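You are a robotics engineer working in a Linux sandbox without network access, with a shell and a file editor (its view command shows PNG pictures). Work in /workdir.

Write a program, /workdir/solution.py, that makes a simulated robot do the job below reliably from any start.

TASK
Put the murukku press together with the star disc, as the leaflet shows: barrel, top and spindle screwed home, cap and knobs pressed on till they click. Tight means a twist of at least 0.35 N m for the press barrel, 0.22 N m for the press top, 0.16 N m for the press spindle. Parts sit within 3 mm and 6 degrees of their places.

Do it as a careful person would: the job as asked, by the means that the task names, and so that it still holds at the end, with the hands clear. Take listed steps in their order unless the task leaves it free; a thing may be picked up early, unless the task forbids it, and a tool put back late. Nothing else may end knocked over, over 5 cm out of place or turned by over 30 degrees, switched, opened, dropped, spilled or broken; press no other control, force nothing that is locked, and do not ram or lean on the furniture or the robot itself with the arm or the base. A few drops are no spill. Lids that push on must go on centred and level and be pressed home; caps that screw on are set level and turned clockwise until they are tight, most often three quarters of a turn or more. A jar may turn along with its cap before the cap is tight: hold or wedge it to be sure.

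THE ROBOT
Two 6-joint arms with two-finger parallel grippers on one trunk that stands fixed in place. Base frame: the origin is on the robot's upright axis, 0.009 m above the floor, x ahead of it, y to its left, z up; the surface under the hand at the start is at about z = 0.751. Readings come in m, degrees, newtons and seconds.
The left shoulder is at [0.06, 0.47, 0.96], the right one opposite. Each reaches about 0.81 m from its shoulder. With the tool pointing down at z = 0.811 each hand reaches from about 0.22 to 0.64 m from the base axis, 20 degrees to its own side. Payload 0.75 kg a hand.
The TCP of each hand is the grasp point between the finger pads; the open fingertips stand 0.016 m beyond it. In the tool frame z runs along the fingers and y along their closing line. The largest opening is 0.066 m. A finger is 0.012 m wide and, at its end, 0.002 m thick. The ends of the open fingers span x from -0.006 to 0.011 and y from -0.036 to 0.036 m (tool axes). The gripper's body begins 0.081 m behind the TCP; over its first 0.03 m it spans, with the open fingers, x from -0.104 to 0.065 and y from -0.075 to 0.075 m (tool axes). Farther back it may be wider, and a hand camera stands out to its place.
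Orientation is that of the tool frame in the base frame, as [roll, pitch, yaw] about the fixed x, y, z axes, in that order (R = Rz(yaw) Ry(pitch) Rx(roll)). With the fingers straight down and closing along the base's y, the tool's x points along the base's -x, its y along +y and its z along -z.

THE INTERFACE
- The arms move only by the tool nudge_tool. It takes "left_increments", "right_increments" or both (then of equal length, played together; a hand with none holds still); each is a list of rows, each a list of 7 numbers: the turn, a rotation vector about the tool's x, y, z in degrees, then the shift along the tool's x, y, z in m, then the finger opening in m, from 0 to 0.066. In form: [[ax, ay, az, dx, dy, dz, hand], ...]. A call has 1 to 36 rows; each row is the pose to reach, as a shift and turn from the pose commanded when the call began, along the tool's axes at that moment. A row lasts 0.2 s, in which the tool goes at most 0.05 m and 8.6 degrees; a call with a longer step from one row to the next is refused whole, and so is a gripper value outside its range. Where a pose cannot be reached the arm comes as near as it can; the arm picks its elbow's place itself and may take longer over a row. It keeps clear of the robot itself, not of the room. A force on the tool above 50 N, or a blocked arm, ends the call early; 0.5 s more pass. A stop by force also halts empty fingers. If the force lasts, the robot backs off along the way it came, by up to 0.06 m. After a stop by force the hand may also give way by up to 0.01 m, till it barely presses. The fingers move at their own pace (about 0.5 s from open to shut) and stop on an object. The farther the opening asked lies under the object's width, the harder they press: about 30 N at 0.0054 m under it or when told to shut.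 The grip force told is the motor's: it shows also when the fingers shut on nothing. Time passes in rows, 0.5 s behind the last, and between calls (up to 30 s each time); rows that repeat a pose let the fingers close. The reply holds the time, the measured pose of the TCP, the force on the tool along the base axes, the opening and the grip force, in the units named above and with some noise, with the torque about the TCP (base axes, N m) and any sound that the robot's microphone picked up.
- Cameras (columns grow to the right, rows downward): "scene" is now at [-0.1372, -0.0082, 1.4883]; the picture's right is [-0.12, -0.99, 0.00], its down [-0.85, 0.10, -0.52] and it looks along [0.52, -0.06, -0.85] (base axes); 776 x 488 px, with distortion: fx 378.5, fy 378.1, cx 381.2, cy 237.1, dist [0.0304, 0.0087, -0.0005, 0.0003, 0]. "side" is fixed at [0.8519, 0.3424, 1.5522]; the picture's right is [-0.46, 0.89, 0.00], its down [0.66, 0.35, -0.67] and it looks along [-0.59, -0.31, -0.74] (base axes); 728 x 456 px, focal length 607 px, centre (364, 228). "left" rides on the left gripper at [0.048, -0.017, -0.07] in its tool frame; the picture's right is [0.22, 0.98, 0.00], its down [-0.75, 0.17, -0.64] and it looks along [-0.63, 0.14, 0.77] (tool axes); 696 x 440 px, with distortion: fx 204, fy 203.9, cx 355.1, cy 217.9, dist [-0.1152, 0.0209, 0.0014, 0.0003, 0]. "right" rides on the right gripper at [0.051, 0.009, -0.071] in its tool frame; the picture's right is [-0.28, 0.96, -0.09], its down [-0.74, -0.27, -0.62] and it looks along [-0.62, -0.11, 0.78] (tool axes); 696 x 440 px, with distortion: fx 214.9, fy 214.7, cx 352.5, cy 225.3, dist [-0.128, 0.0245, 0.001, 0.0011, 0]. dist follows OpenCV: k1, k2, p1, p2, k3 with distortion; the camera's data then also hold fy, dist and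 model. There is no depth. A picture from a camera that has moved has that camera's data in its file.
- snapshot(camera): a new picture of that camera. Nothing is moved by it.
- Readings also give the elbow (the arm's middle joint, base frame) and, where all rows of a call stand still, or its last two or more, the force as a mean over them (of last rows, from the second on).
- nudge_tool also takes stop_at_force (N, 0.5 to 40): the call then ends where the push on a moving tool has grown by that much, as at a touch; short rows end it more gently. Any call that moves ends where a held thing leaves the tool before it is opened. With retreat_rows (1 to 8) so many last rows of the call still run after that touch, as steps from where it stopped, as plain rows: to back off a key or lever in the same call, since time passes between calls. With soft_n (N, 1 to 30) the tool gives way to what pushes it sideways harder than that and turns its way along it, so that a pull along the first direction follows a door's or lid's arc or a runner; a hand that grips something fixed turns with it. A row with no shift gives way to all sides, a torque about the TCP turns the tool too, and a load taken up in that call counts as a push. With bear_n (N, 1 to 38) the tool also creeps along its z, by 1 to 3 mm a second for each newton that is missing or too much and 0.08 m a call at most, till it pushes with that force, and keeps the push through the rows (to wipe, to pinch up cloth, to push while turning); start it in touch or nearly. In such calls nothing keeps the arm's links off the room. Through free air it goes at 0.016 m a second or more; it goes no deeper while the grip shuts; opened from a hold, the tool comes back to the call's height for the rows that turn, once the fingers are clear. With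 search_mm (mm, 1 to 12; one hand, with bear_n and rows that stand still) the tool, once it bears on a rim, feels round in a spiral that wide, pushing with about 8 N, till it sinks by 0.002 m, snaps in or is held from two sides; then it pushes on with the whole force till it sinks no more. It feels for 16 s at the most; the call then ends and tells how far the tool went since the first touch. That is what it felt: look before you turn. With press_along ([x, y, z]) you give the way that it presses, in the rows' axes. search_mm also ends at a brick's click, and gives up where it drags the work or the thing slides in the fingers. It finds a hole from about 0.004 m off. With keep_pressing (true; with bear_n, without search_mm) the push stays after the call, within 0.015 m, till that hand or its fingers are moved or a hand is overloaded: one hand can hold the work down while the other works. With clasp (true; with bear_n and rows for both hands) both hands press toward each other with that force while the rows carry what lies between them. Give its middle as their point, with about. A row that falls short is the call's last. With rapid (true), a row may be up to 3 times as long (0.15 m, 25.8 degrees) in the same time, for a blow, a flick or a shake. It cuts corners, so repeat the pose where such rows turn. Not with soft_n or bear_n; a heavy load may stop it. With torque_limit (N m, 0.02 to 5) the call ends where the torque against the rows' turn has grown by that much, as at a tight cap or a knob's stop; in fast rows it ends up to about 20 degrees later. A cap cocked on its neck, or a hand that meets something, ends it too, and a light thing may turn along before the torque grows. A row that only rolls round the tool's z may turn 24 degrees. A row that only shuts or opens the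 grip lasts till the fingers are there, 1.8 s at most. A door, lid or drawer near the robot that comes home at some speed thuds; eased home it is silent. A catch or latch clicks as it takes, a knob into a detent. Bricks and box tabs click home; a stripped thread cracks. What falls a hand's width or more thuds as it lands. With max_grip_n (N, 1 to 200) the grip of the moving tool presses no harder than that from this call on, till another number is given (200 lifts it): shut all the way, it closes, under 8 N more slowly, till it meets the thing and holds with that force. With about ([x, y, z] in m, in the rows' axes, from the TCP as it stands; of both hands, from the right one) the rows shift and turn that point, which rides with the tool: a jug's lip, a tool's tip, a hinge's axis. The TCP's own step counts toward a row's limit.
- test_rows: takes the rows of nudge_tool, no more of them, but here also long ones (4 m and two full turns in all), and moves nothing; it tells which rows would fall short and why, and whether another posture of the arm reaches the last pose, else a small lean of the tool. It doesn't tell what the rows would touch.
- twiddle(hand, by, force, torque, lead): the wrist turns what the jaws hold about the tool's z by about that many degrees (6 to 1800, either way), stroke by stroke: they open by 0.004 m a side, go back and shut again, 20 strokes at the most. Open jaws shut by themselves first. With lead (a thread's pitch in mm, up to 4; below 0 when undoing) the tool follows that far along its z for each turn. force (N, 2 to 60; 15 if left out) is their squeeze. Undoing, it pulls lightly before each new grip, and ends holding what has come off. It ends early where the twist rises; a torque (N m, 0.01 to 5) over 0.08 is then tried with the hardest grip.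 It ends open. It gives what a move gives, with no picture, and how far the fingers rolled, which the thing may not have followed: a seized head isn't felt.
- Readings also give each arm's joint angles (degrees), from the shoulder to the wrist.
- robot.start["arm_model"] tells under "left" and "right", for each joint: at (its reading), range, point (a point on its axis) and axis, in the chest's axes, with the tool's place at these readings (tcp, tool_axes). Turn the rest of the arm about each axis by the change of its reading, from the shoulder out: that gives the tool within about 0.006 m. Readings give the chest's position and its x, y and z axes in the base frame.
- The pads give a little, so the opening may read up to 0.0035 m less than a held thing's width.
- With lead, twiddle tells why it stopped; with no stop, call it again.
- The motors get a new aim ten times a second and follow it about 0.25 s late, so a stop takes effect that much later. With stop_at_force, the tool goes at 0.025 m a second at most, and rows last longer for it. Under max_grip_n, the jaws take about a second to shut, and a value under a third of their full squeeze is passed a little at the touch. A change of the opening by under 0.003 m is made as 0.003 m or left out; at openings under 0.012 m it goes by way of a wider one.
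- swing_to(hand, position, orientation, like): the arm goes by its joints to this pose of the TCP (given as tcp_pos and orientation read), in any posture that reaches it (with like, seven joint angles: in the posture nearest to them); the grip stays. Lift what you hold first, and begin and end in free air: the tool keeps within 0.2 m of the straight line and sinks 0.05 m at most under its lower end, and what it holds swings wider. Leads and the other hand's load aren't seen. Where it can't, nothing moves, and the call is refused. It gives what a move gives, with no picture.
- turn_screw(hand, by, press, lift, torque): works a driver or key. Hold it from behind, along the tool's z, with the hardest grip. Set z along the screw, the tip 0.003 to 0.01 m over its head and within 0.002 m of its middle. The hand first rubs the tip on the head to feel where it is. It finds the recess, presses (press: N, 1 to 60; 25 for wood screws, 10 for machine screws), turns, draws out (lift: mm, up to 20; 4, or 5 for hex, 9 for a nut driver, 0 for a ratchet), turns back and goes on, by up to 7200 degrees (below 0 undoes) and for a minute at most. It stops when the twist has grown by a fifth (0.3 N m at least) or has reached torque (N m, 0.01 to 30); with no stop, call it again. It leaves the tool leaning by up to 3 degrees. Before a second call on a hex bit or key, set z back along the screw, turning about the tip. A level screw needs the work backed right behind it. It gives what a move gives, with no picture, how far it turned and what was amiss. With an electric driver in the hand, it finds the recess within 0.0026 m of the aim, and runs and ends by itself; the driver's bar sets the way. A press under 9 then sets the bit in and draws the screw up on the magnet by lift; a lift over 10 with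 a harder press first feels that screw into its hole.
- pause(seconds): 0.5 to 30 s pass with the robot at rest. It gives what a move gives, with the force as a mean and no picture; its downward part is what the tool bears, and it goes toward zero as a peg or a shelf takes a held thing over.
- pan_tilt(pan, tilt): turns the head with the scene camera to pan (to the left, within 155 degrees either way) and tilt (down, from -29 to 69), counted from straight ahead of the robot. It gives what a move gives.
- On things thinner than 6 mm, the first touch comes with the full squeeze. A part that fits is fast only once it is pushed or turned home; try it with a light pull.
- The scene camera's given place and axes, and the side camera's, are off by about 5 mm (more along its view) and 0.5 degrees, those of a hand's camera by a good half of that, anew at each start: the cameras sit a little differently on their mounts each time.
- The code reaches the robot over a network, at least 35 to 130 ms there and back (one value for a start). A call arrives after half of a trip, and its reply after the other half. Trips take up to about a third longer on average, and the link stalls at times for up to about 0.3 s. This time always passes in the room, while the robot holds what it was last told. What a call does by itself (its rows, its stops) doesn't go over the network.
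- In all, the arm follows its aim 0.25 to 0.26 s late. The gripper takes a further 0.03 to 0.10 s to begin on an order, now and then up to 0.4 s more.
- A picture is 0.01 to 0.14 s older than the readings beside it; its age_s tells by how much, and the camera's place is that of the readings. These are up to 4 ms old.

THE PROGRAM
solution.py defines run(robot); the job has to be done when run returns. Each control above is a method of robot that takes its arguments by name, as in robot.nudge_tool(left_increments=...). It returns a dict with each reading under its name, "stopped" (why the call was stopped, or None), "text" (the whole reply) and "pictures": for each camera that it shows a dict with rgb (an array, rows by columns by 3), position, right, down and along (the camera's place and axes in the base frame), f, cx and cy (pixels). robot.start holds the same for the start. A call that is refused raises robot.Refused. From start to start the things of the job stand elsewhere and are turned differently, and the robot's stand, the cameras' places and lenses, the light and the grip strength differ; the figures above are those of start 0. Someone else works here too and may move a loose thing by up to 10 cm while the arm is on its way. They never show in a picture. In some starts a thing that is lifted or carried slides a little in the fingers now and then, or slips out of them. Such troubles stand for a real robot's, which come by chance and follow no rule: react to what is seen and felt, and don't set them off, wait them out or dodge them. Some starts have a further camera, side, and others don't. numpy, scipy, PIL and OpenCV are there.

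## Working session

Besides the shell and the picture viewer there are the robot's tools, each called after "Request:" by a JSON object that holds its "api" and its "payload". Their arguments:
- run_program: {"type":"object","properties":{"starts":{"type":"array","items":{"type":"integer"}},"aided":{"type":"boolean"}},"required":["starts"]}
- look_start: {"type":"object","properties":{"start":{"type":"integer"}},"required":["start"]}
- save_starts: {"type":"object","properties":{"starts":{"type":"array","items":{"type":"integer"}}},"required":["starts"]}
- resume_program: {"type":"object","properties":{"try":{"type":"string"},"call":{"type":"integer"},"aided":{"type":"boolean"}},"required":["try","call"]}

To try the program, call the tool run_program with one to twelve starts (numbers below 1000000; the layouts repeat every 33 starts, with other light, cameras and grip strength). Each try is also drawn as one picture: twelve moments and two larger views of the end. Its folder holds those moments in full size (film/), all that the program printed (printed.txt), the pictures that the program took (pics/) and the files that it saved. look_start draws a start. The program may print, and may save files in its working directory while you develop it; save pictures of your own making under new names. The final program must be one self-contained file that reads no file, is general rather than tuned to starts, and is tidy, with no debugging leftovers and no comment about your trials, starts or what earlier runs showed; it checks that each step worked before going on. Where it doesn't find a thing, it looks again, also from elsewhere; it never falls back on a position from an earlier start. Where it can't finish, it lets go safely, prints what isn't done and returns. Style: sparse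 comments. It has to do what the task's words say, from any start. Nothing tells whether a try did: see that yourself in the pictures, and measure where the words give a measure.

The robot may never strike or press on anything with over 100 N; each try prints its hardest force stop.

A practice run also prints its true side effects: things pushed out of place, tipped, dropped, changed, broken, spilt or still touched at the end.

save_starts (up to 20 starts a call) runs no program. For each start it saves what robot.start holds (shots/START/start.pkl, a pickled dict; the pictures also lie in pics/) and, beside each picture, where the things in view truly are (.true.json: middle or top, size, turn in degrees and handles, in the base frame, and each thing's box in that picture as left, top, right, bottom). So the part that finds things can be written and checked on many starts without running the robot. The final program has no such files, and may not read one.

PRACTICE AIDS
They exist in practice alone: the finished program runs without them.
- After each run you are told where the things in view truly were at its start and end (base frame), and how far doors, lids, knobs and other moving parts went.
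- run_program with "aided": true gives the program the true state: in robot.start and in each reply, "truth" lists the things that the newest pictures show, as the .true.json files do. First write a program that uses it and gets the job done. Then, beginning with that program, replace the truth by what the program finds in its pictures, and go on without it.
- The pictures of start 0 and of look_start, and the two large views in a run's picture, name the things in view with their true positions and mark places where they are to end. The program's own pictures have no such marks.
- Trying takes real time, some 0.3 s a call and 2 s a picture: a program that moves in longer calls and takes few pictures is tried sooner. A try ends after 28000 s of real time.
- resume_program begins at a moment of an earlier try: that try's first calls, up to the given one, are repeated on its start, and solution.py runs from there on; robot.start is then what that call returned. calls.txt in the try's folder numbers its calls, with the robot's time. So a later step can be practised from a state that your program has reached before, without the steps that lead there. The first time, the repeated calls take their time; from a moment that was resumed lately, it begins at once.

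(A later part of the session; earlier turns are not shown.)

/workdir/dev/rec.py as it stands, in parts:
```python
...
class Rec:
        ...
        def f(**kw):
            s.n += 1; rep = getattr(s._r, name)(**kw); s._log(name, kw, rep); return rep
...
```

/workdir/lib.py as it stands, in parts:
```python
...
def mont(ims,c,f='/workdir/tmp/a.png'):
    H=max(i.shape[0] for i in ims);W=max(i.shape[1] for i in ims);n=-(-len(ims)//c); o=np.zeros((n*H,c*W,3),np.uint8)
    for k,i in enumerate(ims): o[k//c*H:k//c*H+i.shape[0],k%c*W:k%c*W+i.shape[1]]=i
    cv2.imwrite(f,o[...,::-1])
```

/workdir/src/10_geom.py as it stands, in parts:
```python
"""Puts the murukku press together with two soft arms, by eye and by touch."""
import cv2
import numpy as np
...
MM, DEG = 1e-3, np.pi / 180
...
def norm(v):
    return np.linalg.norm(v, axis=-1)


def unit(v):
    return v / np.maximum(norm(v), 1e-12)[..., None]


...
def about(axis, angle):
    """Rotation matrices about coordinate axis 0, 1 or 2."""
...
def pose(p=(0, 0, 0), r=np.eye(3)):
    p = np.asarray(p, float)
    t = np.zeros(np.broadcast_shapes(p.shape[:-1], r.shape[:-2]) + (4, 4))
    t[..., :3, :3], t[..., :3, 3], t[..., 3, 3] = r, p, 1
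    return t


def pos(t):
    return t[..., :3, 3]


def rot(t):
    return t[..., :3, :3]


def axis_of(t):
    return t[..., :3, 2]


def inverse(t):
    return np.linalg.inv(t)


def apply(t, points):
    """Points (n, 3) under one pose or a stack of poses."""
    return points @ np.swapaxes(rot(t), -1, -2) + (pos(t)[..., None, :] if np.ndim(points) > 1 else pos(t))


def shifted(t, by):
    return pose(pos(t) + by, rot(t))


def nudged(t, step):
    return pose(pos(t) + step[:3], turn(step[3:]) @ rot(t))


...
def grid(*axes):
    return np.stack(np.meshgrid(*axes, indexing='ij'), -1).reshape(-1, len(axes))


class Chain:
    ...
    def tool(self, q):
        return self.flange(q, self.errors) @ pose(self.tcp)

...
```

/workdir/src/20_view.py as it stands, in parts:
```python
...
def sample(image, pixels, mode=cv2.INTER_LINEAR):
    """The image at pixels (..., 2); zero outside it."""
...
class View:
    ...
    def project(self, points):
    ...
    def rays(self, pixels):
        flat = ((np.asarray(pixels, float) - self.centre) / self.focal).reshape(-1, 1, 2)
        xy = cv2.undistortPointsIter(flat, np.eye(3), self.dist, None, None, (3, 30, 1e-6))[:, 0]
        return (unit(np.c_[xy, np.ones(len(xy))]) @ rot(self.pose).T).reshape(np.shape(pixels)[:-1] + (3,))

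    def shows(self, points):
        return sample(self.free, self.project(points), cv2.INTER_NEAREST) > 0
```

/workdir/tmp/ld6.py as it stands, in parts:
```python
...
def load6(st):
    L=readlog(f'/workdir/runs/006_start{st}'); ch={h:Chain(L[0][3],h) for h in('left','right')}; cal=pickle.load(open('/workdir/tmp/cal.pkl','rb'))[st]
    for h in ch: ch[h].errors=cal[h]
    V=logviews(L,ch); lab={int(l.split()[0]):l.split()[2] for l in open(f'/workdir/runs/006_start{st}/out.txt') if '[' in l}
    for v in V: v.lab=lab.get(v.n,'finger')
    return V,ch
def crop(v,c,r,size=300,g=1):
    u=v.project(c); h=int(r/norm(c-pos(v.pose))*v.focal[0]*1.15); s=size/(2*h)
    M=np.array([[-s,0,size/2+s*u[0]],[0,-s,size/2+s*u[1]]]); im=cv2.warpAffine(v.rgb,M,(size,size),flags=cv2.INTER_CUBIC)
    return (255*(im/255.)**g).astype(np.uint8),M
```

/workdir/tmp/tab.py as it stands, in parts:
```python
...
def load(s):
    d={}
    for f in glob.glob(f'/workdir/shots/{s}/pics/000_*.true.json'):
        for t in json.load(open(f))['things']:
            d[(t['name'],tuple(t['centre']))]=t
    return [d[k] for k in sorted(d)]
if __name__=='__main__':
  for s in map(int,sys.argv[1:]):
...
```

View /workdir/tmp/a.png

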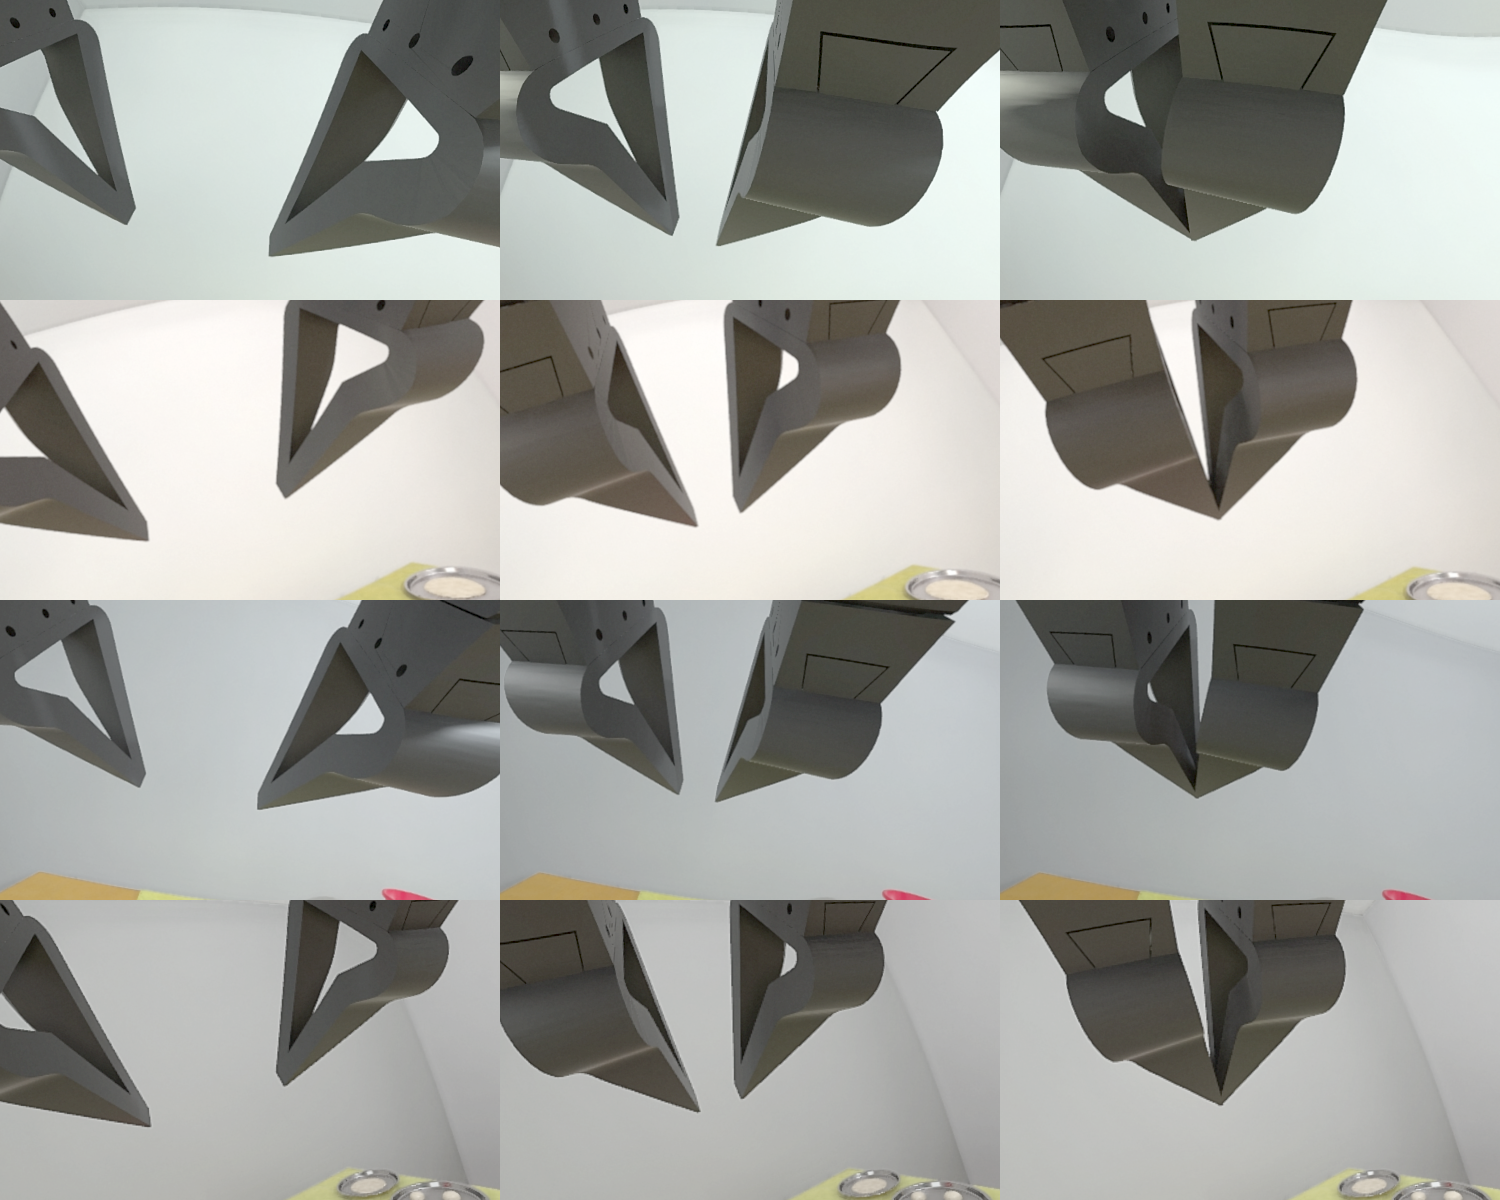

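View /workdir/tmp/b.png

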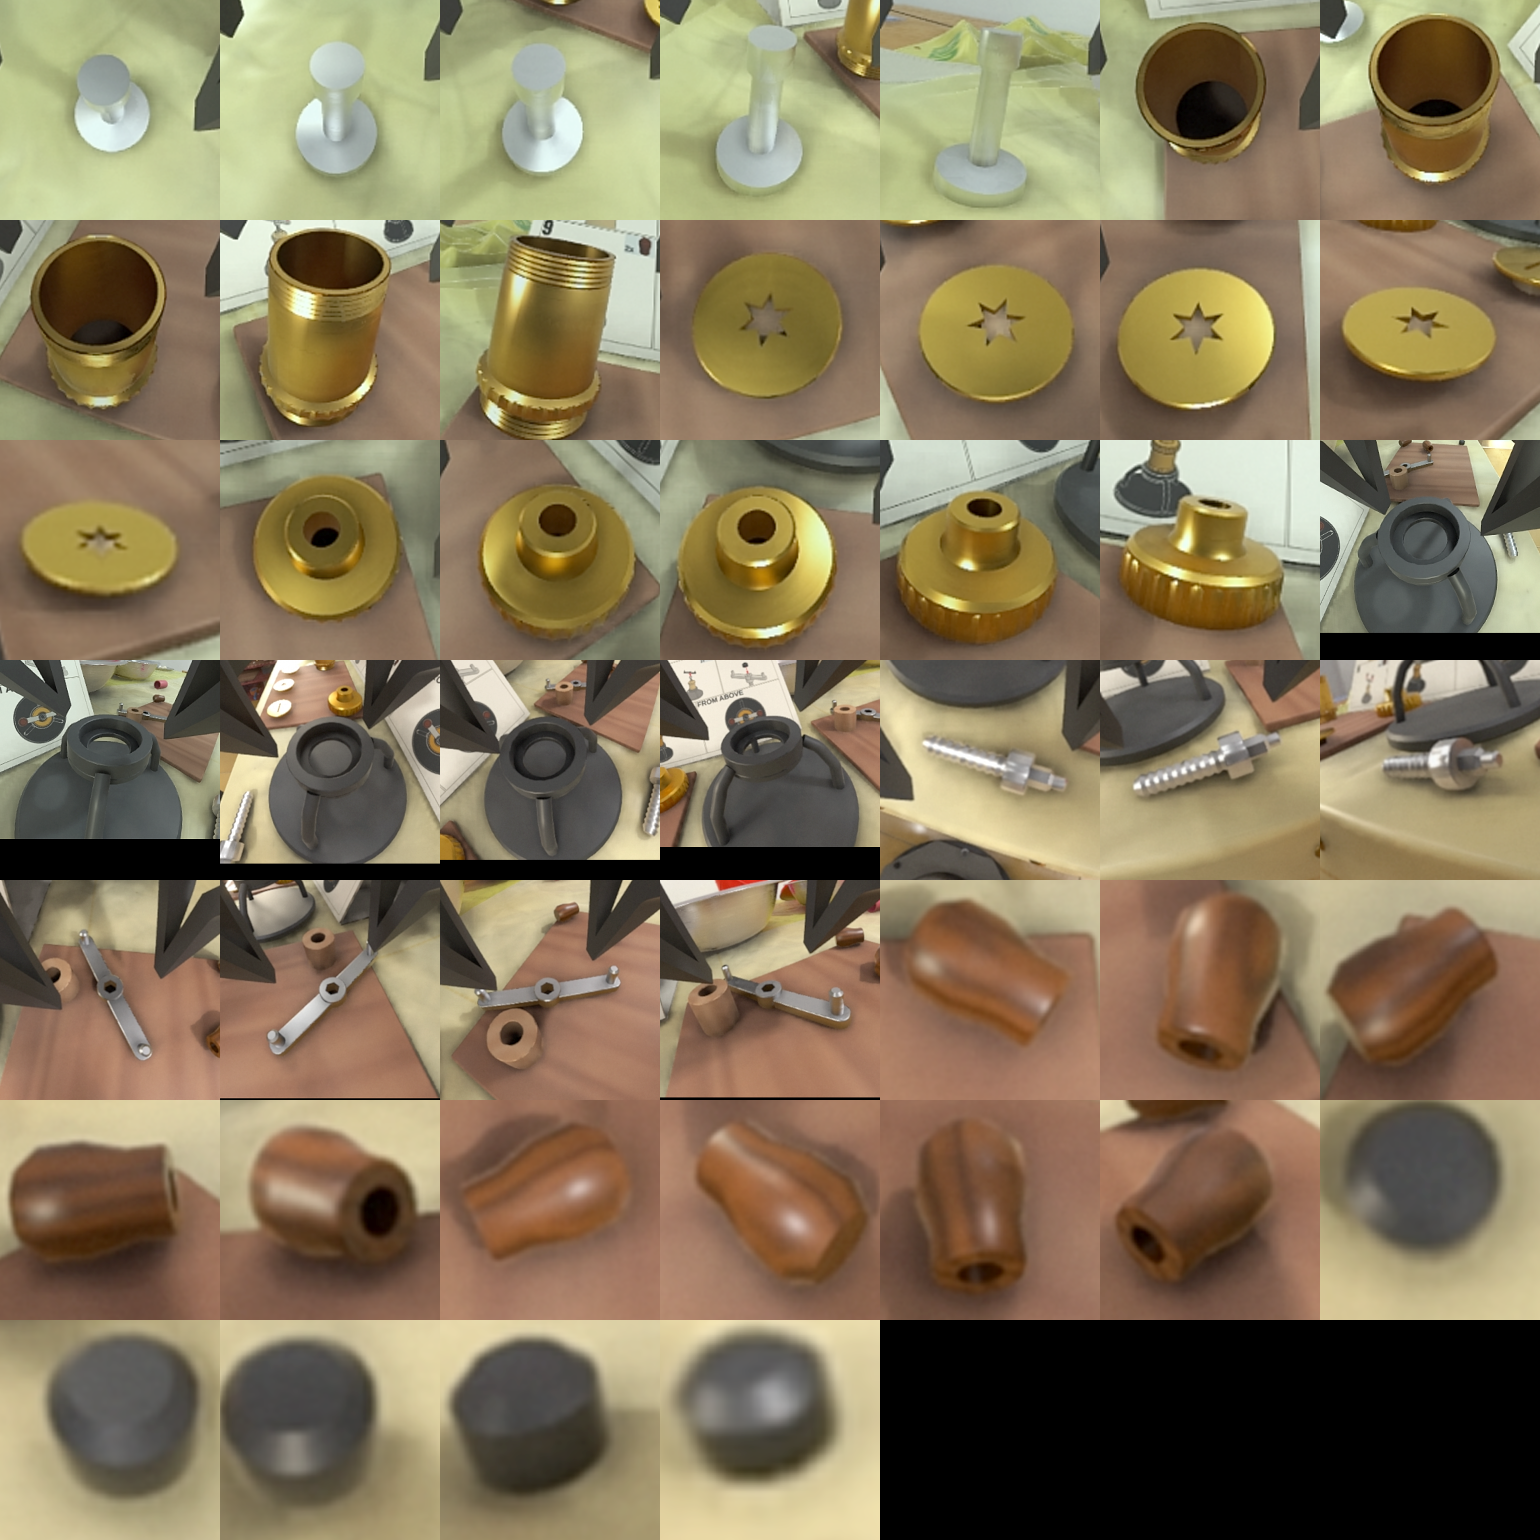

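```bash
cd /workdir; cat > tmp/f1.py <<'E'
from tmp.ld6 import *
V,ch=load6(0)
for v in V[:12]: v.pose=inverse(v.chain.tool(v.q))@v.pose
def tri(obs,side):
    A=[];b=[]
    for v,col,row,x,y in obs:
        d=v.rays(np.array([695-(x-500*col+130),439-(y-300*row+40)])); o=pos(v.pose)-side*Y*v.opening/2; M=np.eye(3)-np.outer(d,d); A.append(M); b.append(M@o)
    return np.linalg.lstsq(np.vstack(A),np.hstack(b),rcond=None)[0]*1e3
for n,a,b in [('tipback',(277,484),(734,498)),('tipfront',(286,497),(740,513)),('apex',(292,462),(739,476)),('wintop',(300,308),(733,318)),('outer',(430,399),(836,418)),('inner',(370,415),(778,432)),('hole',(381,304),(766,312)),('kink',(343,383),(769,397))]:
    print(n,tri([(V[6],0,1,*a),(V[9],1,1,*b)],-1))
for n,a,b in [('tipback',(135,208),(679,217)),('tipfront',(127,225),(673,236)),('apex',(116,192),(668,201)),('wintop',(78,33),(643,33)),('hole',(52,12),(626,9)),('hole2',(14,23),(597,19)),('kink',(35,115),(608,125))]:
    print(n,tri([(V[0],0,0,*a),(V[3],1,0,*b)],1))
for n,a,b in [('sq1',(822,34),(1210,24)),('sq2',(954,49),(1334,35))]:
    print(n,tri([(V[3],1,0,*a),(V[5],2,0,*b)],-1))
print(pos(V[0].pose),pos(V[6].pose))
E
python3 -m tmp.f1
```

```text
tipback [-2.2  -0.56 17.56]
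tipfront [ 7.95  0.1  14.8 ]
apex [ 2.72 -1.36 -5.01]
wintop [-19.44  -7.84 -55.2 ]
outer [ 30.07  -8.74 -50.39]
inner [ 23.88  -1.77 -44.01]
hole [ 16.98  -0.5  -64.29]
kink [  7.93  -7.66 -42.12]
tipback [-1.5   0.33 14.37]
tipfront [ 8.18  0.04 14.6 ]
apex [ 2.71  1.03 -4.39]
wintop [-19.36   8.54 -55.92]
hole [-12.24   8.02 -62.86]
hole2 [  0.27   7.54 -62.94]
kink [  9.71   6.27 -44.17]
sq1 [ 20.96 -10.34 -65.99]
sq2 [ 20.99 -21.33 -66.04]
[ 0.04 -0.02 -0.07] [ 0.05  0.01 -0.07]
```

```bash
cd /workdir; cat >> src/20_view.py <<'E'

    def scale_at(self, point):
        """Metres to a pixel."""
        return norm(point - pos(self.pose)) / self.focal[0]

    def normals(self, points, tangents):
        """The pixels of edge points, and the edges' normals there."""
        pixels = self.project(points)
        along = unit(self.project(points + 1e-4 * tangents) - pixels)
        return pixels, along[..., ::-1] * [1, -1]

    @cached_property
    def tone(self):
        return cv2.GaussianBlur(np.log(self.rgb.astype(np.float32) + 40), (0, 0), 0.5)

    @cached_property
    def grain(self):
        """Edge direction as a doubled angle, of length near 1 on a clear edge."""
        gx, gy = (cv2.Sobel(self.tone, -1, *d) / 8 for d in ((1, 0), (0, 1)))
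        xx, xy, yy = ((a * b).mean(2) for a, b in ((gx, gx), (gx, gy), (gy, gy)))
        level = 0.5 * (xx + yy) + 0.5 * cv2.dilate(xx + yy, np.ones((3, 3))) + 0.015 ** 2
        return np.dstack([xx - yy, 2 * xy]) / level[..., None]

    def edge_match(self, points, tangents):
        pixels, n = self.normals(points, tangents)
        grain = sample(self.grain, pixels)
        return grain[..., 0] * (n[..., 0] ** 2 - n[..., 1] ** 2) + grain[..., 1] * 2 * n[..., 0] * n[..., 1]

    def nearest_edges(self, pixels, normals, reach):
        """How far along each normal the likeliest edge lies, and how clear it is."""
        offsets = np.arange(-np.ceil(2 * reach + 2), np.ceil(2 * reach + 2) + 0.1, 0.5)
        line = pixels[:, None] + offsets[:, None] * normals[:, None]
        aside = normals[:, None, ::-1] * [1, -1]
        tone = sum(sample(self.tone, line + k * aside, cv2.INTER_CUBIC) for k in (-1, 0, 1)) / 3
        light = np.exp(tone)
        slope = np.sqrt(((light[:, 2:] - light[:, :-2]) ** 2).mean(2))
        before, here, after = slope[:, :-2], slope[:, 1:-1], slope[:, 2:]
        peak = (here >= before) & (here > after) & (sample(self.free, line[:, 2:-2], cv2.INTER_NEAREST) > 0)
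        where = offsets[2:-2] + 0.25 * (after - before) / np.maximum(2 * here - before - after, 1e-6) * peak
        contrast = here / light[:, 2:-2].mean(2)
        clear = peak * contrast ** 2 / (contrast ** 2 + 0.02 ** 2)
        best = np.arange(len(pixels)), np.argmax(clear * contrast ** 0.3 * np.exp(-0.5 * (where / reach) ** 2), 1)
        return where[best], clear[best]


def fit_edges(edges, x, spread, reaches):
    """Moves parameters x till a model's edges lie on the pictures'. Returns them and their covariance.

    edges(x) yields (view, place, tangents), where place(x) gives the edge points."""
    centre, spread = np.array(x, float), np.asarray(spread, float)
    x, cover = centre.copy(), np.diag(spread ** 2)
    for reach in reaches:
        rows, misses, weights = [np.zeros((0, len(x)))], [[]], [[]]
        for view, place, tangents in edges(x):
            if len(tangents):
                pixels, normals = view.normals(place(x), tangents)
                miss, weight = view.nearest_edges(pixels, normals, reach)
                moved = view.project(np.array([place(x + d) for d in np.diag(spread * 1e-3)]))
                rows.append(((moved - pixels) * normals).sum(2).T * 1e3)
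                misses.append(miss)
                weights.append(weight)
        rows, misses, weights = np.vstack(rows), np.concatenate(misses), np.concatenate(weights)
        step = np.zeros(len(x))
        for width in (1.0, 0.6, 0.4, 0.4):
            w = weights / (1 + ((misses - rows @ step) / max(reach * width, 0.6)) ** 2) ** 2
            inv = np.linalg.inv((rows.T * w) @ rows + np.eye(len(x)))
            step = inv @ ((rows.T * w) @ misses - (x - centre) / spread)
        x, cover = x + step * spread, inv * np.outer(spread, spread)
    return x, cover
E
sed -i 's/^import cv2$/from functools import cached_property\n\nimport cv2/' src/10_geom.py
cat > src/25_shapes.py <<'E'
# ---------------------------------------------------------------- shapes

class Lathe:
    """A profile (radius, height; mm, anticlockwise) turned about z, drawn out along x by stretch and set at x."""
    CELL, BORDER = 0.25 * MM, 30 * MM

    def __init__(self, profile, stretch=0, x=0):
        self.profile, self.stretch, self.x = np.array(profile, float) * MM, stretch * MM, x * MM

    @cached_property
    def field(self):
        size = ((self.profile.max(0) + [self.BORDER, 2 * self.BORDER]) / self.CELL).astype(int)
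        solid = np.zeros(size[::-1], np.uint8)
        cv2.fillPoly(solid, [np.int32((self.profile + [0, self.BORDER]) / self.CELL * 16)], 1, shift=4)
        outside, inside = ndimage.distance_transform_edt(1 - solid), ndimage.distance_transform_edt(solid)
        return np.float32((outside - inside + solid) * self.CELL)

    def distance(self, p):
        r = np.hypot(np.maximum(abs(p[..., 0] - self.x) - self.stretch, 0), p[..., 1])
        cell = np.stack([r, p[..., 2] + self.BORDER], -1) / self.CELL
        within = np.clip(cell, 0, np.array(self.field.shape[::-1]) - 1.01)
        return sample(self.field, within) + norm(cell - within) * self.CELL

    def edges(self, eye, spacing):
        """Points and tangents of the creases and outlines that face the eye, and the profile index of each."""
        eye = eye - self.x * X
        ahead = np.roll(self.profile, -1, 0) - self.profile
        normal = unit(ahead[:, ::-1] * [1, -1])
        earlier = np.roll(normal, 1, 0)
        radius = self.profile[:, 0]
        counts = np.ceil((2 * np.pi * radius + 4 * self.stretch) / spacing * (radius > 0)).astype(int)
        k = np.repeat(np.arange(len(radius)), counts)
        r, share = radius[k], np.concatenate([(np.arange(n) + 0.5) / n for n in counts if n])
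        half, run = np.where(share < 0.5, 1, -1), share % 0.5 * (2 * np.pi * r + 4 * self.stretch)
        angle = np.minimum(run / r, np.pi)
        out = half[:, None] * np.c_[np.sin(angle), -np.cos(angle), 0 * r]
        points = r[:, None] * out + np.c_[half * (self.stretch - run + angle * r), 0 * r, self.profile[k, 1]]
        sight = unit(eye - points)
        sight = np.c_[(sight * out).sum(1), sight[:, 2]]
        a, b = (sight * normal[k]).sum(1), (sight * earlier[k]).sum(1)
        convex = (earlier[:, 0] * normal[:, 1] > earlier[:, 1] * normal[:, 0])[k]
        sharp = ((normal * earlier).sum(1) < 0.65)[k]
        keep = (a * b < 0) & convex | (a > 0) & (b > 0) & sharp
        found = [(points[keep], np.cross(Z, out[keep]), k[keep].astype(float))]

        counts = np.round(norm(ahead) / spacing * (radius > 0)).astype(int)
        k = np.repeat(np.arange(len(radius)), counts)
        share = np.concatenate([(np.arange(n) + 0.5) / max(n, 1) for n in counts])
        r, z = (self.profile[k] + share[:, None] * ahead[k]).T
        with np.errstate(all='ignore'):
            swing = np.arccos((r + (z - eye[2]) * normal[k, 1] / normal[k, 0]) / norm(eye[:2]))
        keep = np.isfinite(swing) & (normal[k, 0] > 0)
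        for side in (1, -1):
            angle = np.arctan2(eye[1], eye[0]) + side * swing[keep]
            out = np.c_[np.cos(angle), np.sin(angle), 0 * angle]
            points = r[keep, None] * out + np.c_[np.sign(out[:, 0]) * self.stretch, 0 * angle, z[keep]]
            found.append((points, unit(ahead[k[keep], :1] * out + ahead[k[keep], 1:] * Z), (k + share)[keep]))
        points, tangents, index = (np.concatenate(column) for column in zip(*found))
        return points + self.x * X, tangents, index


class Thing:
    """A part where it is believed to be."""

    def __init__(self, kind, at, scale=1.0):
        self.kind, self.at, self.scale = kind, at, scale
        self.lathes = SHAPES[kind]

    def moved(self, at):
        return Thing(self.kind, at, self.scale)

    @property
    def height(self):
        return self.scale * max(lathe.profile[:, 1].max() for lathe in self.lathes)

    @property
    def radius(self):
        return self.scale * max(lathe.profile[:, 0].max() + lathe.stretch for lathe in self.lathes)

    @property
    def extent(self):
        return np.hypot(self.radius, self.height / 2)

    @property
    def middle(self):
        return apply(self.at, self.height / 2 * Z)

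    def point(self, z, x=0):
        """A point of the part, given in mm of its drawing."""
        return apply(self.at, np.array([x, 0, z]) * MM * self.scale)

    def distance(self, points):
        local = (points - pos(self.at)) @ rot(self.at) / self.scale
        return self.scale * np.min([lathe.distance(local) for lathe in self.lathes], 0)

    def hides(self, points, eye):
        way = unit(eye - points)
        nearest = ((self.middle - points) * way).sum(1)
        test = (norm(points + nearest[:, None] * way - self.middle) < self.extent) & (nearest > -self.extent)
        first = np.maximum(nearest[test] - self.extent, 0.8 * MM)[:, None]
        lengths = first + (nearest[test, None] + self.extent - first) * np.linspace(0, 1, 36) ** 1.4
        hidden = np.zeros(len(points), bool)
        hidden[test] = (self.distance(points[test, None] + lengths[..., None] * way[test, None]) < -0.25 * MM).any(1)
        return hidden

    def edges(self, view, pixels_apart=2.0, others=()):
        """The edge points and tangents that a view should show."""
        eye = pos(view.pose)
        local_eye = (eye - pos(self.at)) @ rot(self.at) / self.scale
        spacing = max(pixels_apart * view.scale_at(self.middle), self.extent / 30)
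        found = [lathe.edges(local_eye, spacing) for lathe in self.lathes]
        points = apply(self.at, self.scale * np.vstack([f[0] for f in found]))
        tangents = np.vstack([f[1] for f in found]) @ rot(self.at).T
        for thing in (self, *others):
            seen = ~thing.hides(points, eye)
            points, tangents = points[seen], tangents[seen]
        return points, tangents
E
cat > src/26_parts.py <<'E'
SHAPES = {
    'stand': [Lathe([(0, 0), (75, 0), (75, 6), (73, 8), (0, 8)]),
              Lathe([(19, 56), (33, 56), (35, 76), (26, 76), (26, 62), (19, 62)])],
    'disc': [Lathe([(0, 0), (24, 0), (24, 2.5), (0, 2.5)])],
    'barrel': [Lathe([(22, 0), (25, 0), (25, 11), (27.5, 11), (27.5, 17), (25, 17), (25, 75), (22, 75)])],
    'piston': [Lathe([(0, 0), (21.2, 0), (21.2, 7), (7, 7), (7, 58), (10, 58), (10, 72.5), (0, 72.5)])],
    'top': [Lathe([(25.5, 0), (28.5, 0), (28.5, 15), (25, 18), (12, 19), (12, 32), (5.5, 32), (5.5, 12), (25.5, 12)])],
    'spindle': [Lathe([(0, 0), (5, 0), (5, 48), (11, 48), (11, 60), (5.4, 60), (5.4, 72), (3, 72), (3, 81), (0, 81)])],
    'handle': [Lathe([(5.6, 0), (11, 0), (11, 11), (5.6, 11)]),
               Lathe([(0, 0), (7, 0), (7, 8), (0, 8)], 54),
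               Lathe([(0, 8), (3, 8), (3, 24), (0, 24)], x=54),
               Lathe([(0, 8), (3, 8), (3, 24), (0, 24)], x=-54)],
    'cap': [Lathe([(3.3, 0), (9, 0), (9, 9), (6.5, 12), (0, 12), (0, 9), (3.3, 9)])],
    'knob': [Lathe([(3.5, 0), (8, 0), (8.5, 6), (11, 15), (11.5, 21), (10, 28), (7, 31), (0, 31), (0, 16), (3.5, 16)])],
    'holder': [Lathe([(6, 0), (14, 0), (14, 30), (6, 30)])],
}
E
cat > tmp/shape.py <<'E'
from tmp.ld6 import *
SC={0:1.005,1:1.052,2:.98}
def init(st,V):
    out=[]
    for t in truth_of(st):
        k=t['name'].split()[-1]; c=np.array(t['centre']); Rs=[about(2,t['yaw']*DEG)]
        if t['name']=='spindle board': k='holder'; c=c+Rs[0]@np.array([-.078,.05,.004])*SC[st]
        if k not in SHAPES or t['name'][:3] in('pin','rib'): continue
        if t['tilt']: Rs=[about(2,a*DEG)@about(1,t['tilt']*DEG) for a in range(0,360,10)]
        th=Thing(k,pose(),SC[st]); vs=sorted([v for v in V[12:] if v.shows(c)],key=lambda v:norm(pos(v.pose)-c)/unit(c-pos(v.pose)).dot(axis_of(v.pose))**.5)[:7]
        G=grid(*[np.arange(-4,4.1,1.3)*MM]*3) if k!='holder' else grid(np.arange(-25,25)*MM,np.arange(-25,25)*MM,[-.002,0,.002]); best=(-9,)
        for R in Rs:
            th.at=pose(c-R[:,2]*th.height/2,R); s=0
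            for v in vs: p,tg=th.edges(v,4); s=s+v.edge_match(p+G[:,None],tg).mean(1)
            if s.max()>best[0]: best=(s.max(),shifted(th.at,G[s.argmax()]))
        th.at=best[1]; th.vs=vs; th.c=c; th.st=st; th.t=t; out.append(th)
    return out
def draw(th,v,size=300,others=()):
    im,M=crop(v,th.middle,th.extent*(.95 if th.kind!='stand' else .8),size,.75); p,_=th.edges(v,2.5,others)
    for u in v.project(p)@M[:,:2].T+M[:,2]: cv2.circle(im,tuple(np.int32(u*16)),10,(0,255,255),-1,cv2.LINE_AA,4)
    return im
if __name__=='__main__':
    A=[]
    for st in range(3):
        V,ch=load6(st)
        for v in V[12:]: f=V[0 if v.chain.name=='left' else 6]; v.free=cv2.erode((f.rgb.min(2)>110).astype(np.uint8),np.ones((7,7)))
        A+=init(st,V)
    for th in A:
        for v in th.vs: v.__dict__.pop('grain',0); v.__dict__.pop('tone',0)
    pickle.dump(A,open('tmp/things.pkl','wb'))
E
cat > tmp/shape2.py <<'E'
from tmp.shape import *
A=pickle.load(open('tmp/things.pkl','rb')); ims=[]
for kind in sys.argv[2:]:
    T=[t for t in A if t.kind==kind]; L=SHAPES[kind]
    for t in T: t.lathes=L
    # tie equal numbers in neighbouring vertices
    idx=[];val=[]
    for li,l in enumerate(L):
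        I=np.zeros(l.profile.shape,int)
        if l.x<0: idx.append(idx[-1]); continue
        for c in(0,1):
            for i,x in enumerate(l.profile[:,c]):
                same=[j for j in range(i) if l.profile[j,c]==x and j in(i-1,(i+1)%len(I))]
                if same: I[i,c]=I[same[0],c]
                else: I[i,c]=len(val); val.append(x)
        idx.append(I)
    val=np.array(val+[L[min(1,len(L)-1)].stretch,abs(L[-1].x)]); n=len(val); at0=[t.at for t in T]
    def setp(x):
        for l,I in zip(L,idx):
            l.profile=x[I]; l.__dict__.pop('field',0)
            if l.stretch: l.stretch=x[n-2]
            if l.x: l.x=np.sign(l.x)*x[n-1]
        for k,t in enumerate(T): t.at=nudged(at0[k],x[n+6*k:n+6*k+6])
    def edges(x0):
        setp(x0)
        for k,t in enumerate(T):
            for v in t.vs:
                eye=pos(v.pose)
                for l,I in zip(L,idx):
                    p,tg,ix=l.edges((eye-pos(t.at))@rot(t.at)/t.scale,2*v.scale_at(t.middle)); w=apply(t.at,p*t.scale); ok=~t.hides(w,eye)&v.shows(w); p,tg,ix=p[ok],tg[ok],ix[ok]
                    i0=ix.astype(int); f=(ix-i0)[:,None]; i1=(i0+1)%len(I); dx=p[:,0]-l.x; cl=np.clip(dx,-l.stretch,l.stretch); out=unit(np.c_[dx-cl,p[:,1],0*dx])
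                    def place(x):
                        d=(x-x0)[I]; d=d[i0]*(1-f)+d[i1]*f; q=p+out*d[:,:1]+Z*d[:,1:]+X*np.sign(l.x)*(x-x0)[n-1]
                        if l.stretch: q=q+X*(cl/l.stretch*(x-x0)[n-2])[:,None]
                        return apply(nudged(at0[k],x[n+6*k:n+6*k+6]),q*t.scale)
                    yield v,place,tg@rot(t.at).T
    sp=np.concatenate([[3*MM]*3+([5*DEG]*3 if t.t['tilt'] else [.3*DEG,.3*DEG,3*DEG]) for t in T])
    x,_=fit_edges(edges,np.r_[val,0*sp],np.r_[np.where(val==0,1e-7,1e-5),sp],[3,2])
    x,_=fit_edges(edges,np.r_[val,x[n:]],np.r_[np.where(val==0,1e-9,float(sys.argv[1])*MM),sp],[3,3,2,2,1.5,1,1]); x[:n][val==0]=0; setp(x)
    print(kind,[[tuple(map(float,r)) for r in (l.profile/MM).round(1)] for l in L],x[n-2:n]/MM)
    print('   ',*[f"{t.st}:{((t.middle-t.c)/MM).round(1)}" for t in T],*[rot(t.at).T@(t.middle-t.t['centre'])/MM/t.scale for t in T if kind=='holder'])
    ims+=[draw(t,t.vs[j],255) for t in T[::len(T)//3] for j in (0,3)]
mont(ims,6)
E
time python3 -m tmp.shape; python3 -m tmp.shape2 1 stand barrel piston top spindle
```

```text
stand [[(0.0, 0.0), (74.5, 0.0), (74.5, 7.9), (71.8, 10.8), (0.0, 10.8)], [(18.3, 55.9), (33.7, 55.9), (33.8, 72.4), (25.5, 72.4), (25.5, 61.1), (18.3, 61.1)]] [0. 0.]
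    0:[3.1 0.9 2.4] 1:[-1.8 -3.1  2.3] 2:[7.  0.2 1.6]
barrel [[(22.0, 0.0), (24.8, 0.0), (24.8, 10.0), (27.8, 10.0), (27.8, 15.3), (24.9, 15.3), (24.9, 73.4), (22.0, 73.4)]] [0. 0.]
    0:[4.  1.5 1.4] 1:[ 0.3 -3.7  3.1] 2:[ 3.9 -2.  -0. ]
piston [[(0.0, 0.0), (21.2, 0.0), (21.2, 7.2), (6.9, 7.2), (6.9, 56.2), (9.9, 56.2), (9.9, 70.9), (0.0, 70.9)]] [0. 0.]
    0:[4.6 0.9 0.2] 1:[ 0.4 -2.9  3.4] 2:[ 7.5 -0.1 -0. ]
top [[(25.5, 0.0), (28.9, 0.0), (28.9, 13.9), (26.4, 16.2), (12.8, 18.2), (12.8, 31.9), (6.1, 31.9), (6.1, 12.3), (25.5, 12.3)]] [0. 0.]
    0:[4.3 0.9 0.1] 1:[ 0.5 -4.1  1.5] 2:[ 7.   0.2 -0.1]
spindle [[(0.0, 0.0), (5.1, 0.0), (5.1, 48.6), (11.1, 48.6), (11.1, 60.4), (5.2, 60.4), (5.2, 72.1), (3.2, 72.1), (3.2, 79.1), (0.0, 79.1)]] [0. 0.]
    0:[3.6 0.1 1.2] 1:[-4.4 -3.3  0.5] 2:[4.6 1.7 0.9]
real	0m16.625s
user	0m15.954s
sys	0m0.875s
```

View /workdir/tmp/a.png

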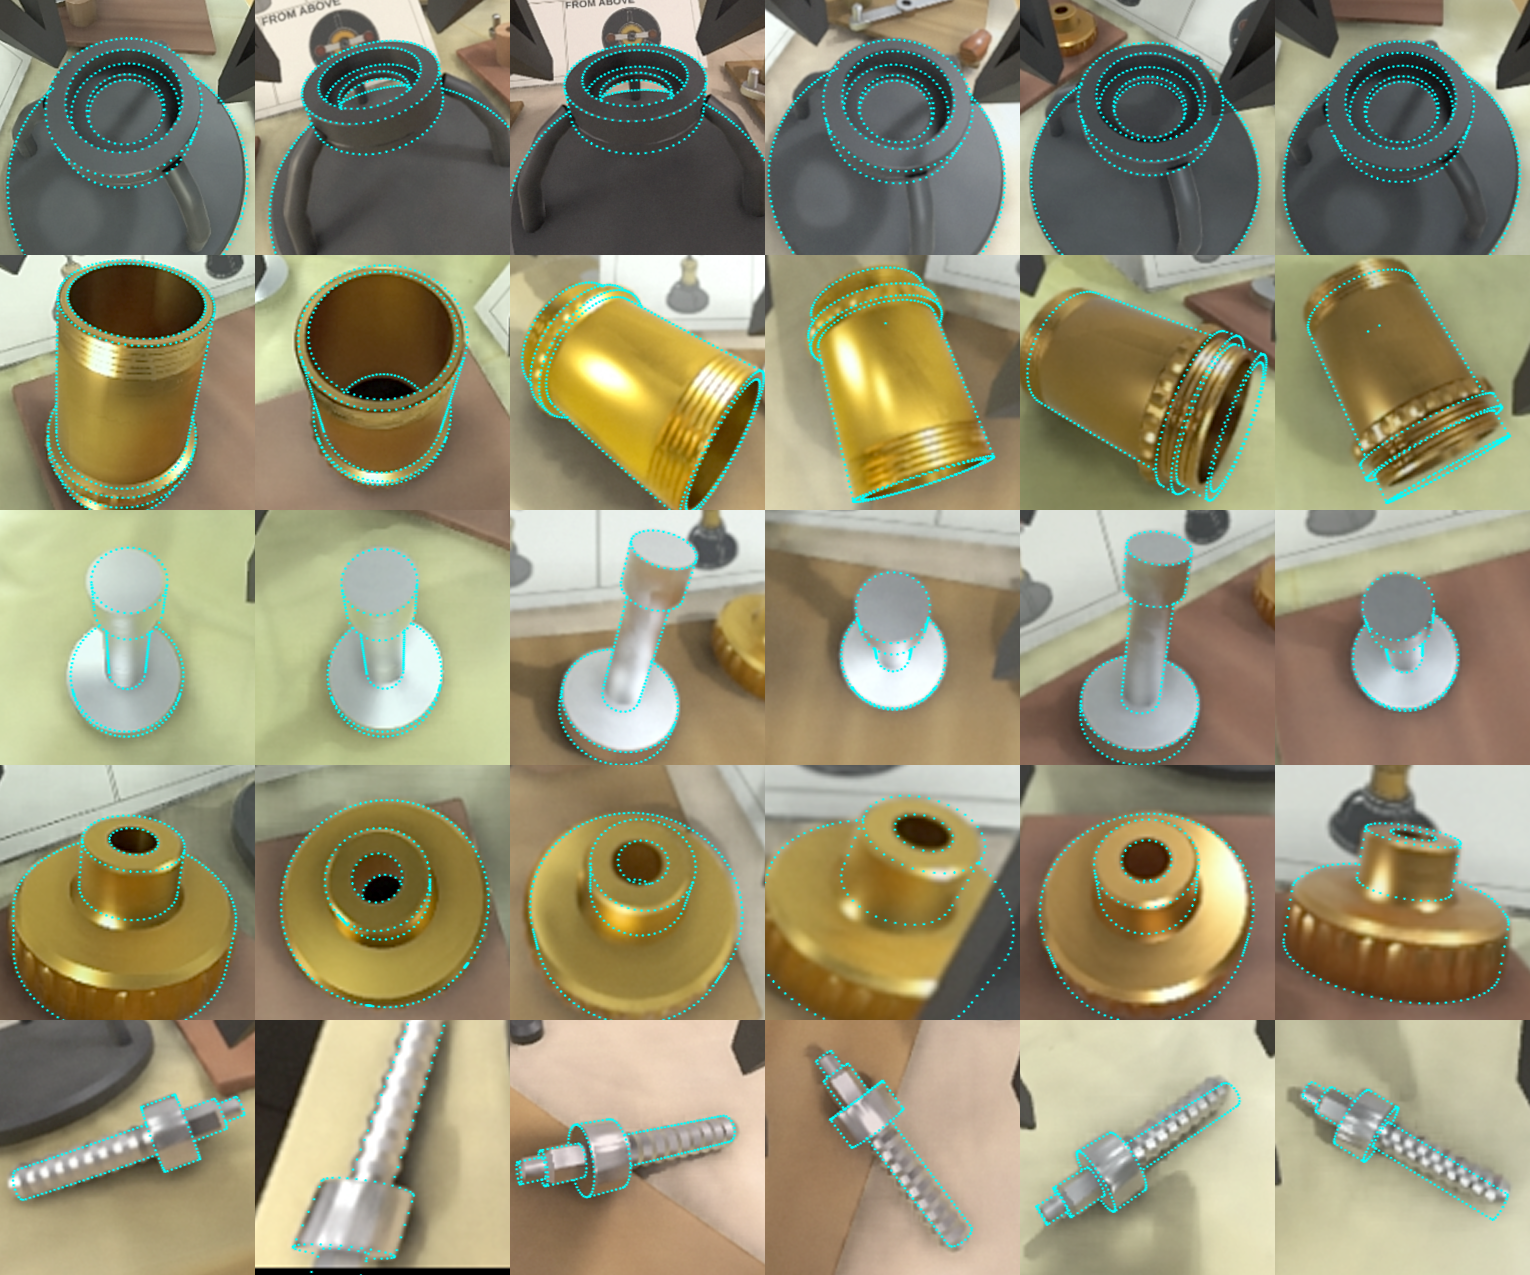

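```bash
cd /workdir; python3 - <<'E'
from lib import *
D={}
for s in range(20):
    T=truth_of(s); st=[t for t in T if 'stand' in t['name']][0]; sb=[t for t in T if t['name']=='spindle board'][0]; sc=(st['size'][0]+sb['size'][0]+sb['size'][1])/.55; zt=st['foot_top_z'][0]
    for t in T: D.setdefault(t['name'],[]).append(np.r_[t['size'],t['foot_top_z'][0]-zt]/sc*1e3)
for k,v in D.items(): print(k,np.mean(v,0),np.std(v,0))
E
sed -i "s/k=t\['name'\].split()\[-1\]; c=np.array(t\['centre'\])/k=t['name'].split()[-1]; c=np.array(t['centre'])+MM*np.array([[4,.8,.5],[-1.5,-3.4,1.5],[7,.3,0]][st])/" tmp/shape.py
python3 - <<'E'
s=open('/workdir/src/26_parts.py').read()
s=s.replace("[(0, 0), (75, 0), (75, 6), (73, 8), (0, 8)]","[(0, 0), (75, 0), (75, 9), (72, 12), (0, 12)]").replace("[(19, 56), (33, 56), (35, 76), (26, 76), (26, 62), (19, 62)]","[(18, 58), (33, 58), (34, 76), (25.5, 76), (25.5, 64), (18, 64)]")
s=s.replace("(7, 7), (7, 58)","(7, 8), (7, 58)").replace("(21.2, 7)","(21.2, 8)").replace("(28.5, 0), (28.5, 15), (25, 18), (12, 19), (12, 32), (5.5, 32), (5.5, 12)","(29, 0), (29, 14), (26.5, 16.5), (13, 18), (13, 31), (12, 32), (6, 32), (6, 12)")
open('/workdir/src/26_parts.py','w').write(s)
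E
python3 -m tmp.shape; python3 -m tmp.shape2 1 stand barrel piston top spindle disc;  python3 -m tmp.shape2 1 handle cap knob holder
```

```text
cross handle [122.    22.    24.01   5.13] [0.27 0.29 0.29 3.99]
disc board [220.85 179.42  17.06  -0.05] [11.39  8.05  1.02  0.22]
murukku leaflet [422.44 194.12 266.54  -0.05] [13.88  6.38  8.76  0.23]
pinhole disc [48.02 48.02  2.45 17.17] [0.31 0.31 0.43 1.26]
press barrel [56.09 56.09 75.04 -1.6 ] [0.33 0.33 0.29 6.75]
press piston [42.5  42.5  72.38  6.5 ] [0.27 0.27 0.27 3.33]
press spindle [22.   22.   80.95 -5.08] [0.29 0.29 0.31 3.27]
press stand [149.97 149.97  76.04   0.  ] [0.24 0.24 0.29 0.  ]
press top [58.14 58.14 31.88  7.62] [0.32 0.32 0.26 1.93]
ribbon disc [48.17 47.62  2.46 17.17] [2.61 2.67 0.51 1.26]
spindle board [219.99 180.04  37.94  -0.05] [0.23 0.26 0.28 0.22]
spindle cap [18.   18.   12.03  1.98] [0.3  0.3  0.28 3.57]
star disc [48.02 48.02  2.45 17.17] [0.31 0.31 0.43 1.26]
wooden knob [23.01 23.01 30.83  2.07] [0.29 0.29 0.24 4.34]
big kneading bowl [356.85 356.85 115.92   0.  ] [20.9  20.9   2.95  0.  ]
stand [[(0.0, 0.0), (74.6, 0.0), (74.6, 8.0), (71.3, 11.2), (0.0, 11.2)], [(18.3, 56.2), (33.7, 56.2), (33.8, 72.7), (25.4, 72.7), (25.4, 61.4), (18.3, 61.4)]] [0. 0.]
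    0:[-0.6 -0.   1.6] 1:[-0.5  0.3  0.7] 2:[ 0.  -0.1  1.5]
barrel [[(21.9, 0.0), (24.3, 0.0), (24.3, 11.6), (27.9, 11.6), (27.9, 17.0), (24.9, 17.0), (24.9, 74.7), (21.9, 74.7)]] [0. 0.]
    0:[0.1 0.6 0.2] 1:[2.5 0.  1.5] 2:[ 1.2  0.2 -0.6]
piston [[(0.0, 0.0), (21.2, 0.0), (21.2, 7.3), (6.9, 7.3), (6.9, 56.2), (9.9, 56.2), (9.9, 71.0), (0.0, 71.0)]] [0. 0.]
    0:[ 0.6  0.1 -0.3] 1:[1.9 0.5 1.8] 2:[ 0.5 -0.4 -0.1]
top [[(25.5, 0.0), (28.8, 0.0), (28.8, 14.5), (26.9, 16.1), (12.9, 15.9), (12.9, 31.4), (12.1, 32.1), (6.1, 32.1), (6.1, 12.3), (25.5, 12.3)]] [0. 0.]
    0:[ 0.3  0.1 -0.4] 1:[ 1.9 -0.6 -0.1] 2:[ 0.1 -0.1 -0.2]
spindle [[(0.0, 0.0), (5.4, 0.0), (5.4, 48.4), (11.1, 48.4), (11.1, 60.2), (5.4, 60.2), (5.4, 71.9), (3.2, 71.9), (3.2, 78.9), (0.0, 78.9)]] [0. 0.]
    0:[-0.2 -0.9  0.6] 1:[-3.9  0.8 -0.4] 2:[-0.3  0.3  0.5]
disc [[(0.0, 0.0), (23.8, 0.0), (23.8, 1.0), (0.0, 1.0)]] [0. 0.]
    0:[-0.  -0.3  0.2] 1:[ 2.4 -0.1  0.7] 2:[ 0.  -0.   0.2]
handle [[(5.1, 0.0), (10.8, 0.0), (10.8, 11.3), (5.1, 11.3)], [(0.0, 0.0), (6.7, 0.0), (6.7, 7.4), (0.0, 7.4)], [(0.0, 7.0), (3.3, 7.0), (3.3, 23.0), (0.0, 23.0)], [(0.0, 7.0), (3.3, 7.0), (3.3, 23.0), (0.0, 23.0)]] [53.91 53.11]
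    0:[-1.7 -0.4  0.8] 1:[-2.9  0.2 -0.8] 2:[-0.8  0.1  1.4]
cap [[(3.3, 0.0), (8.7, 0.0), (8.7, 8.4), (6.1, 11.1), (0.0, 11.1), (0.0, 9.0), (3.3, 9.0)]] [0. 0.]
    0:[-0.4 -0.6  1.7] 1:[-4.9 -1.1 -0.1] 2:[0.2 0.3 0.7]
knob [[(4.3, 0.0), (8.4, 0.0), (8.8, 6.3), (11.0, 15.5), (11.3, 21.2), (11.0, 26.2), (7.8, 30.8), (0.0, 30.8), (0.0, 16.1), (4.3, 16.1)]] [0. 0.]
    0:[-1.  -0.5  1.5] 0:[-0.9 -0.1  1.3] 1:[-1.7  0.4 -1. ] 1:[-3.9 -0.8 -0.7] 2:[ 0.4  0.  -0.3] 2:[-1.2 -0.4  0.9]
holder [[(6.7, 0.0), (14.7, 0.0), (14.7, 29.4), (6.7, 29.4)]] [0. 0.]
    0:[-6.2 -2.8  2. ] 1:[-8.8 -3.1  0.1] 2:[-5.4 -3.9  1.4] [-75.8   48.11   5.63] [-70.34  41.39   5.02] [-74.41  51.87   4.43]
```

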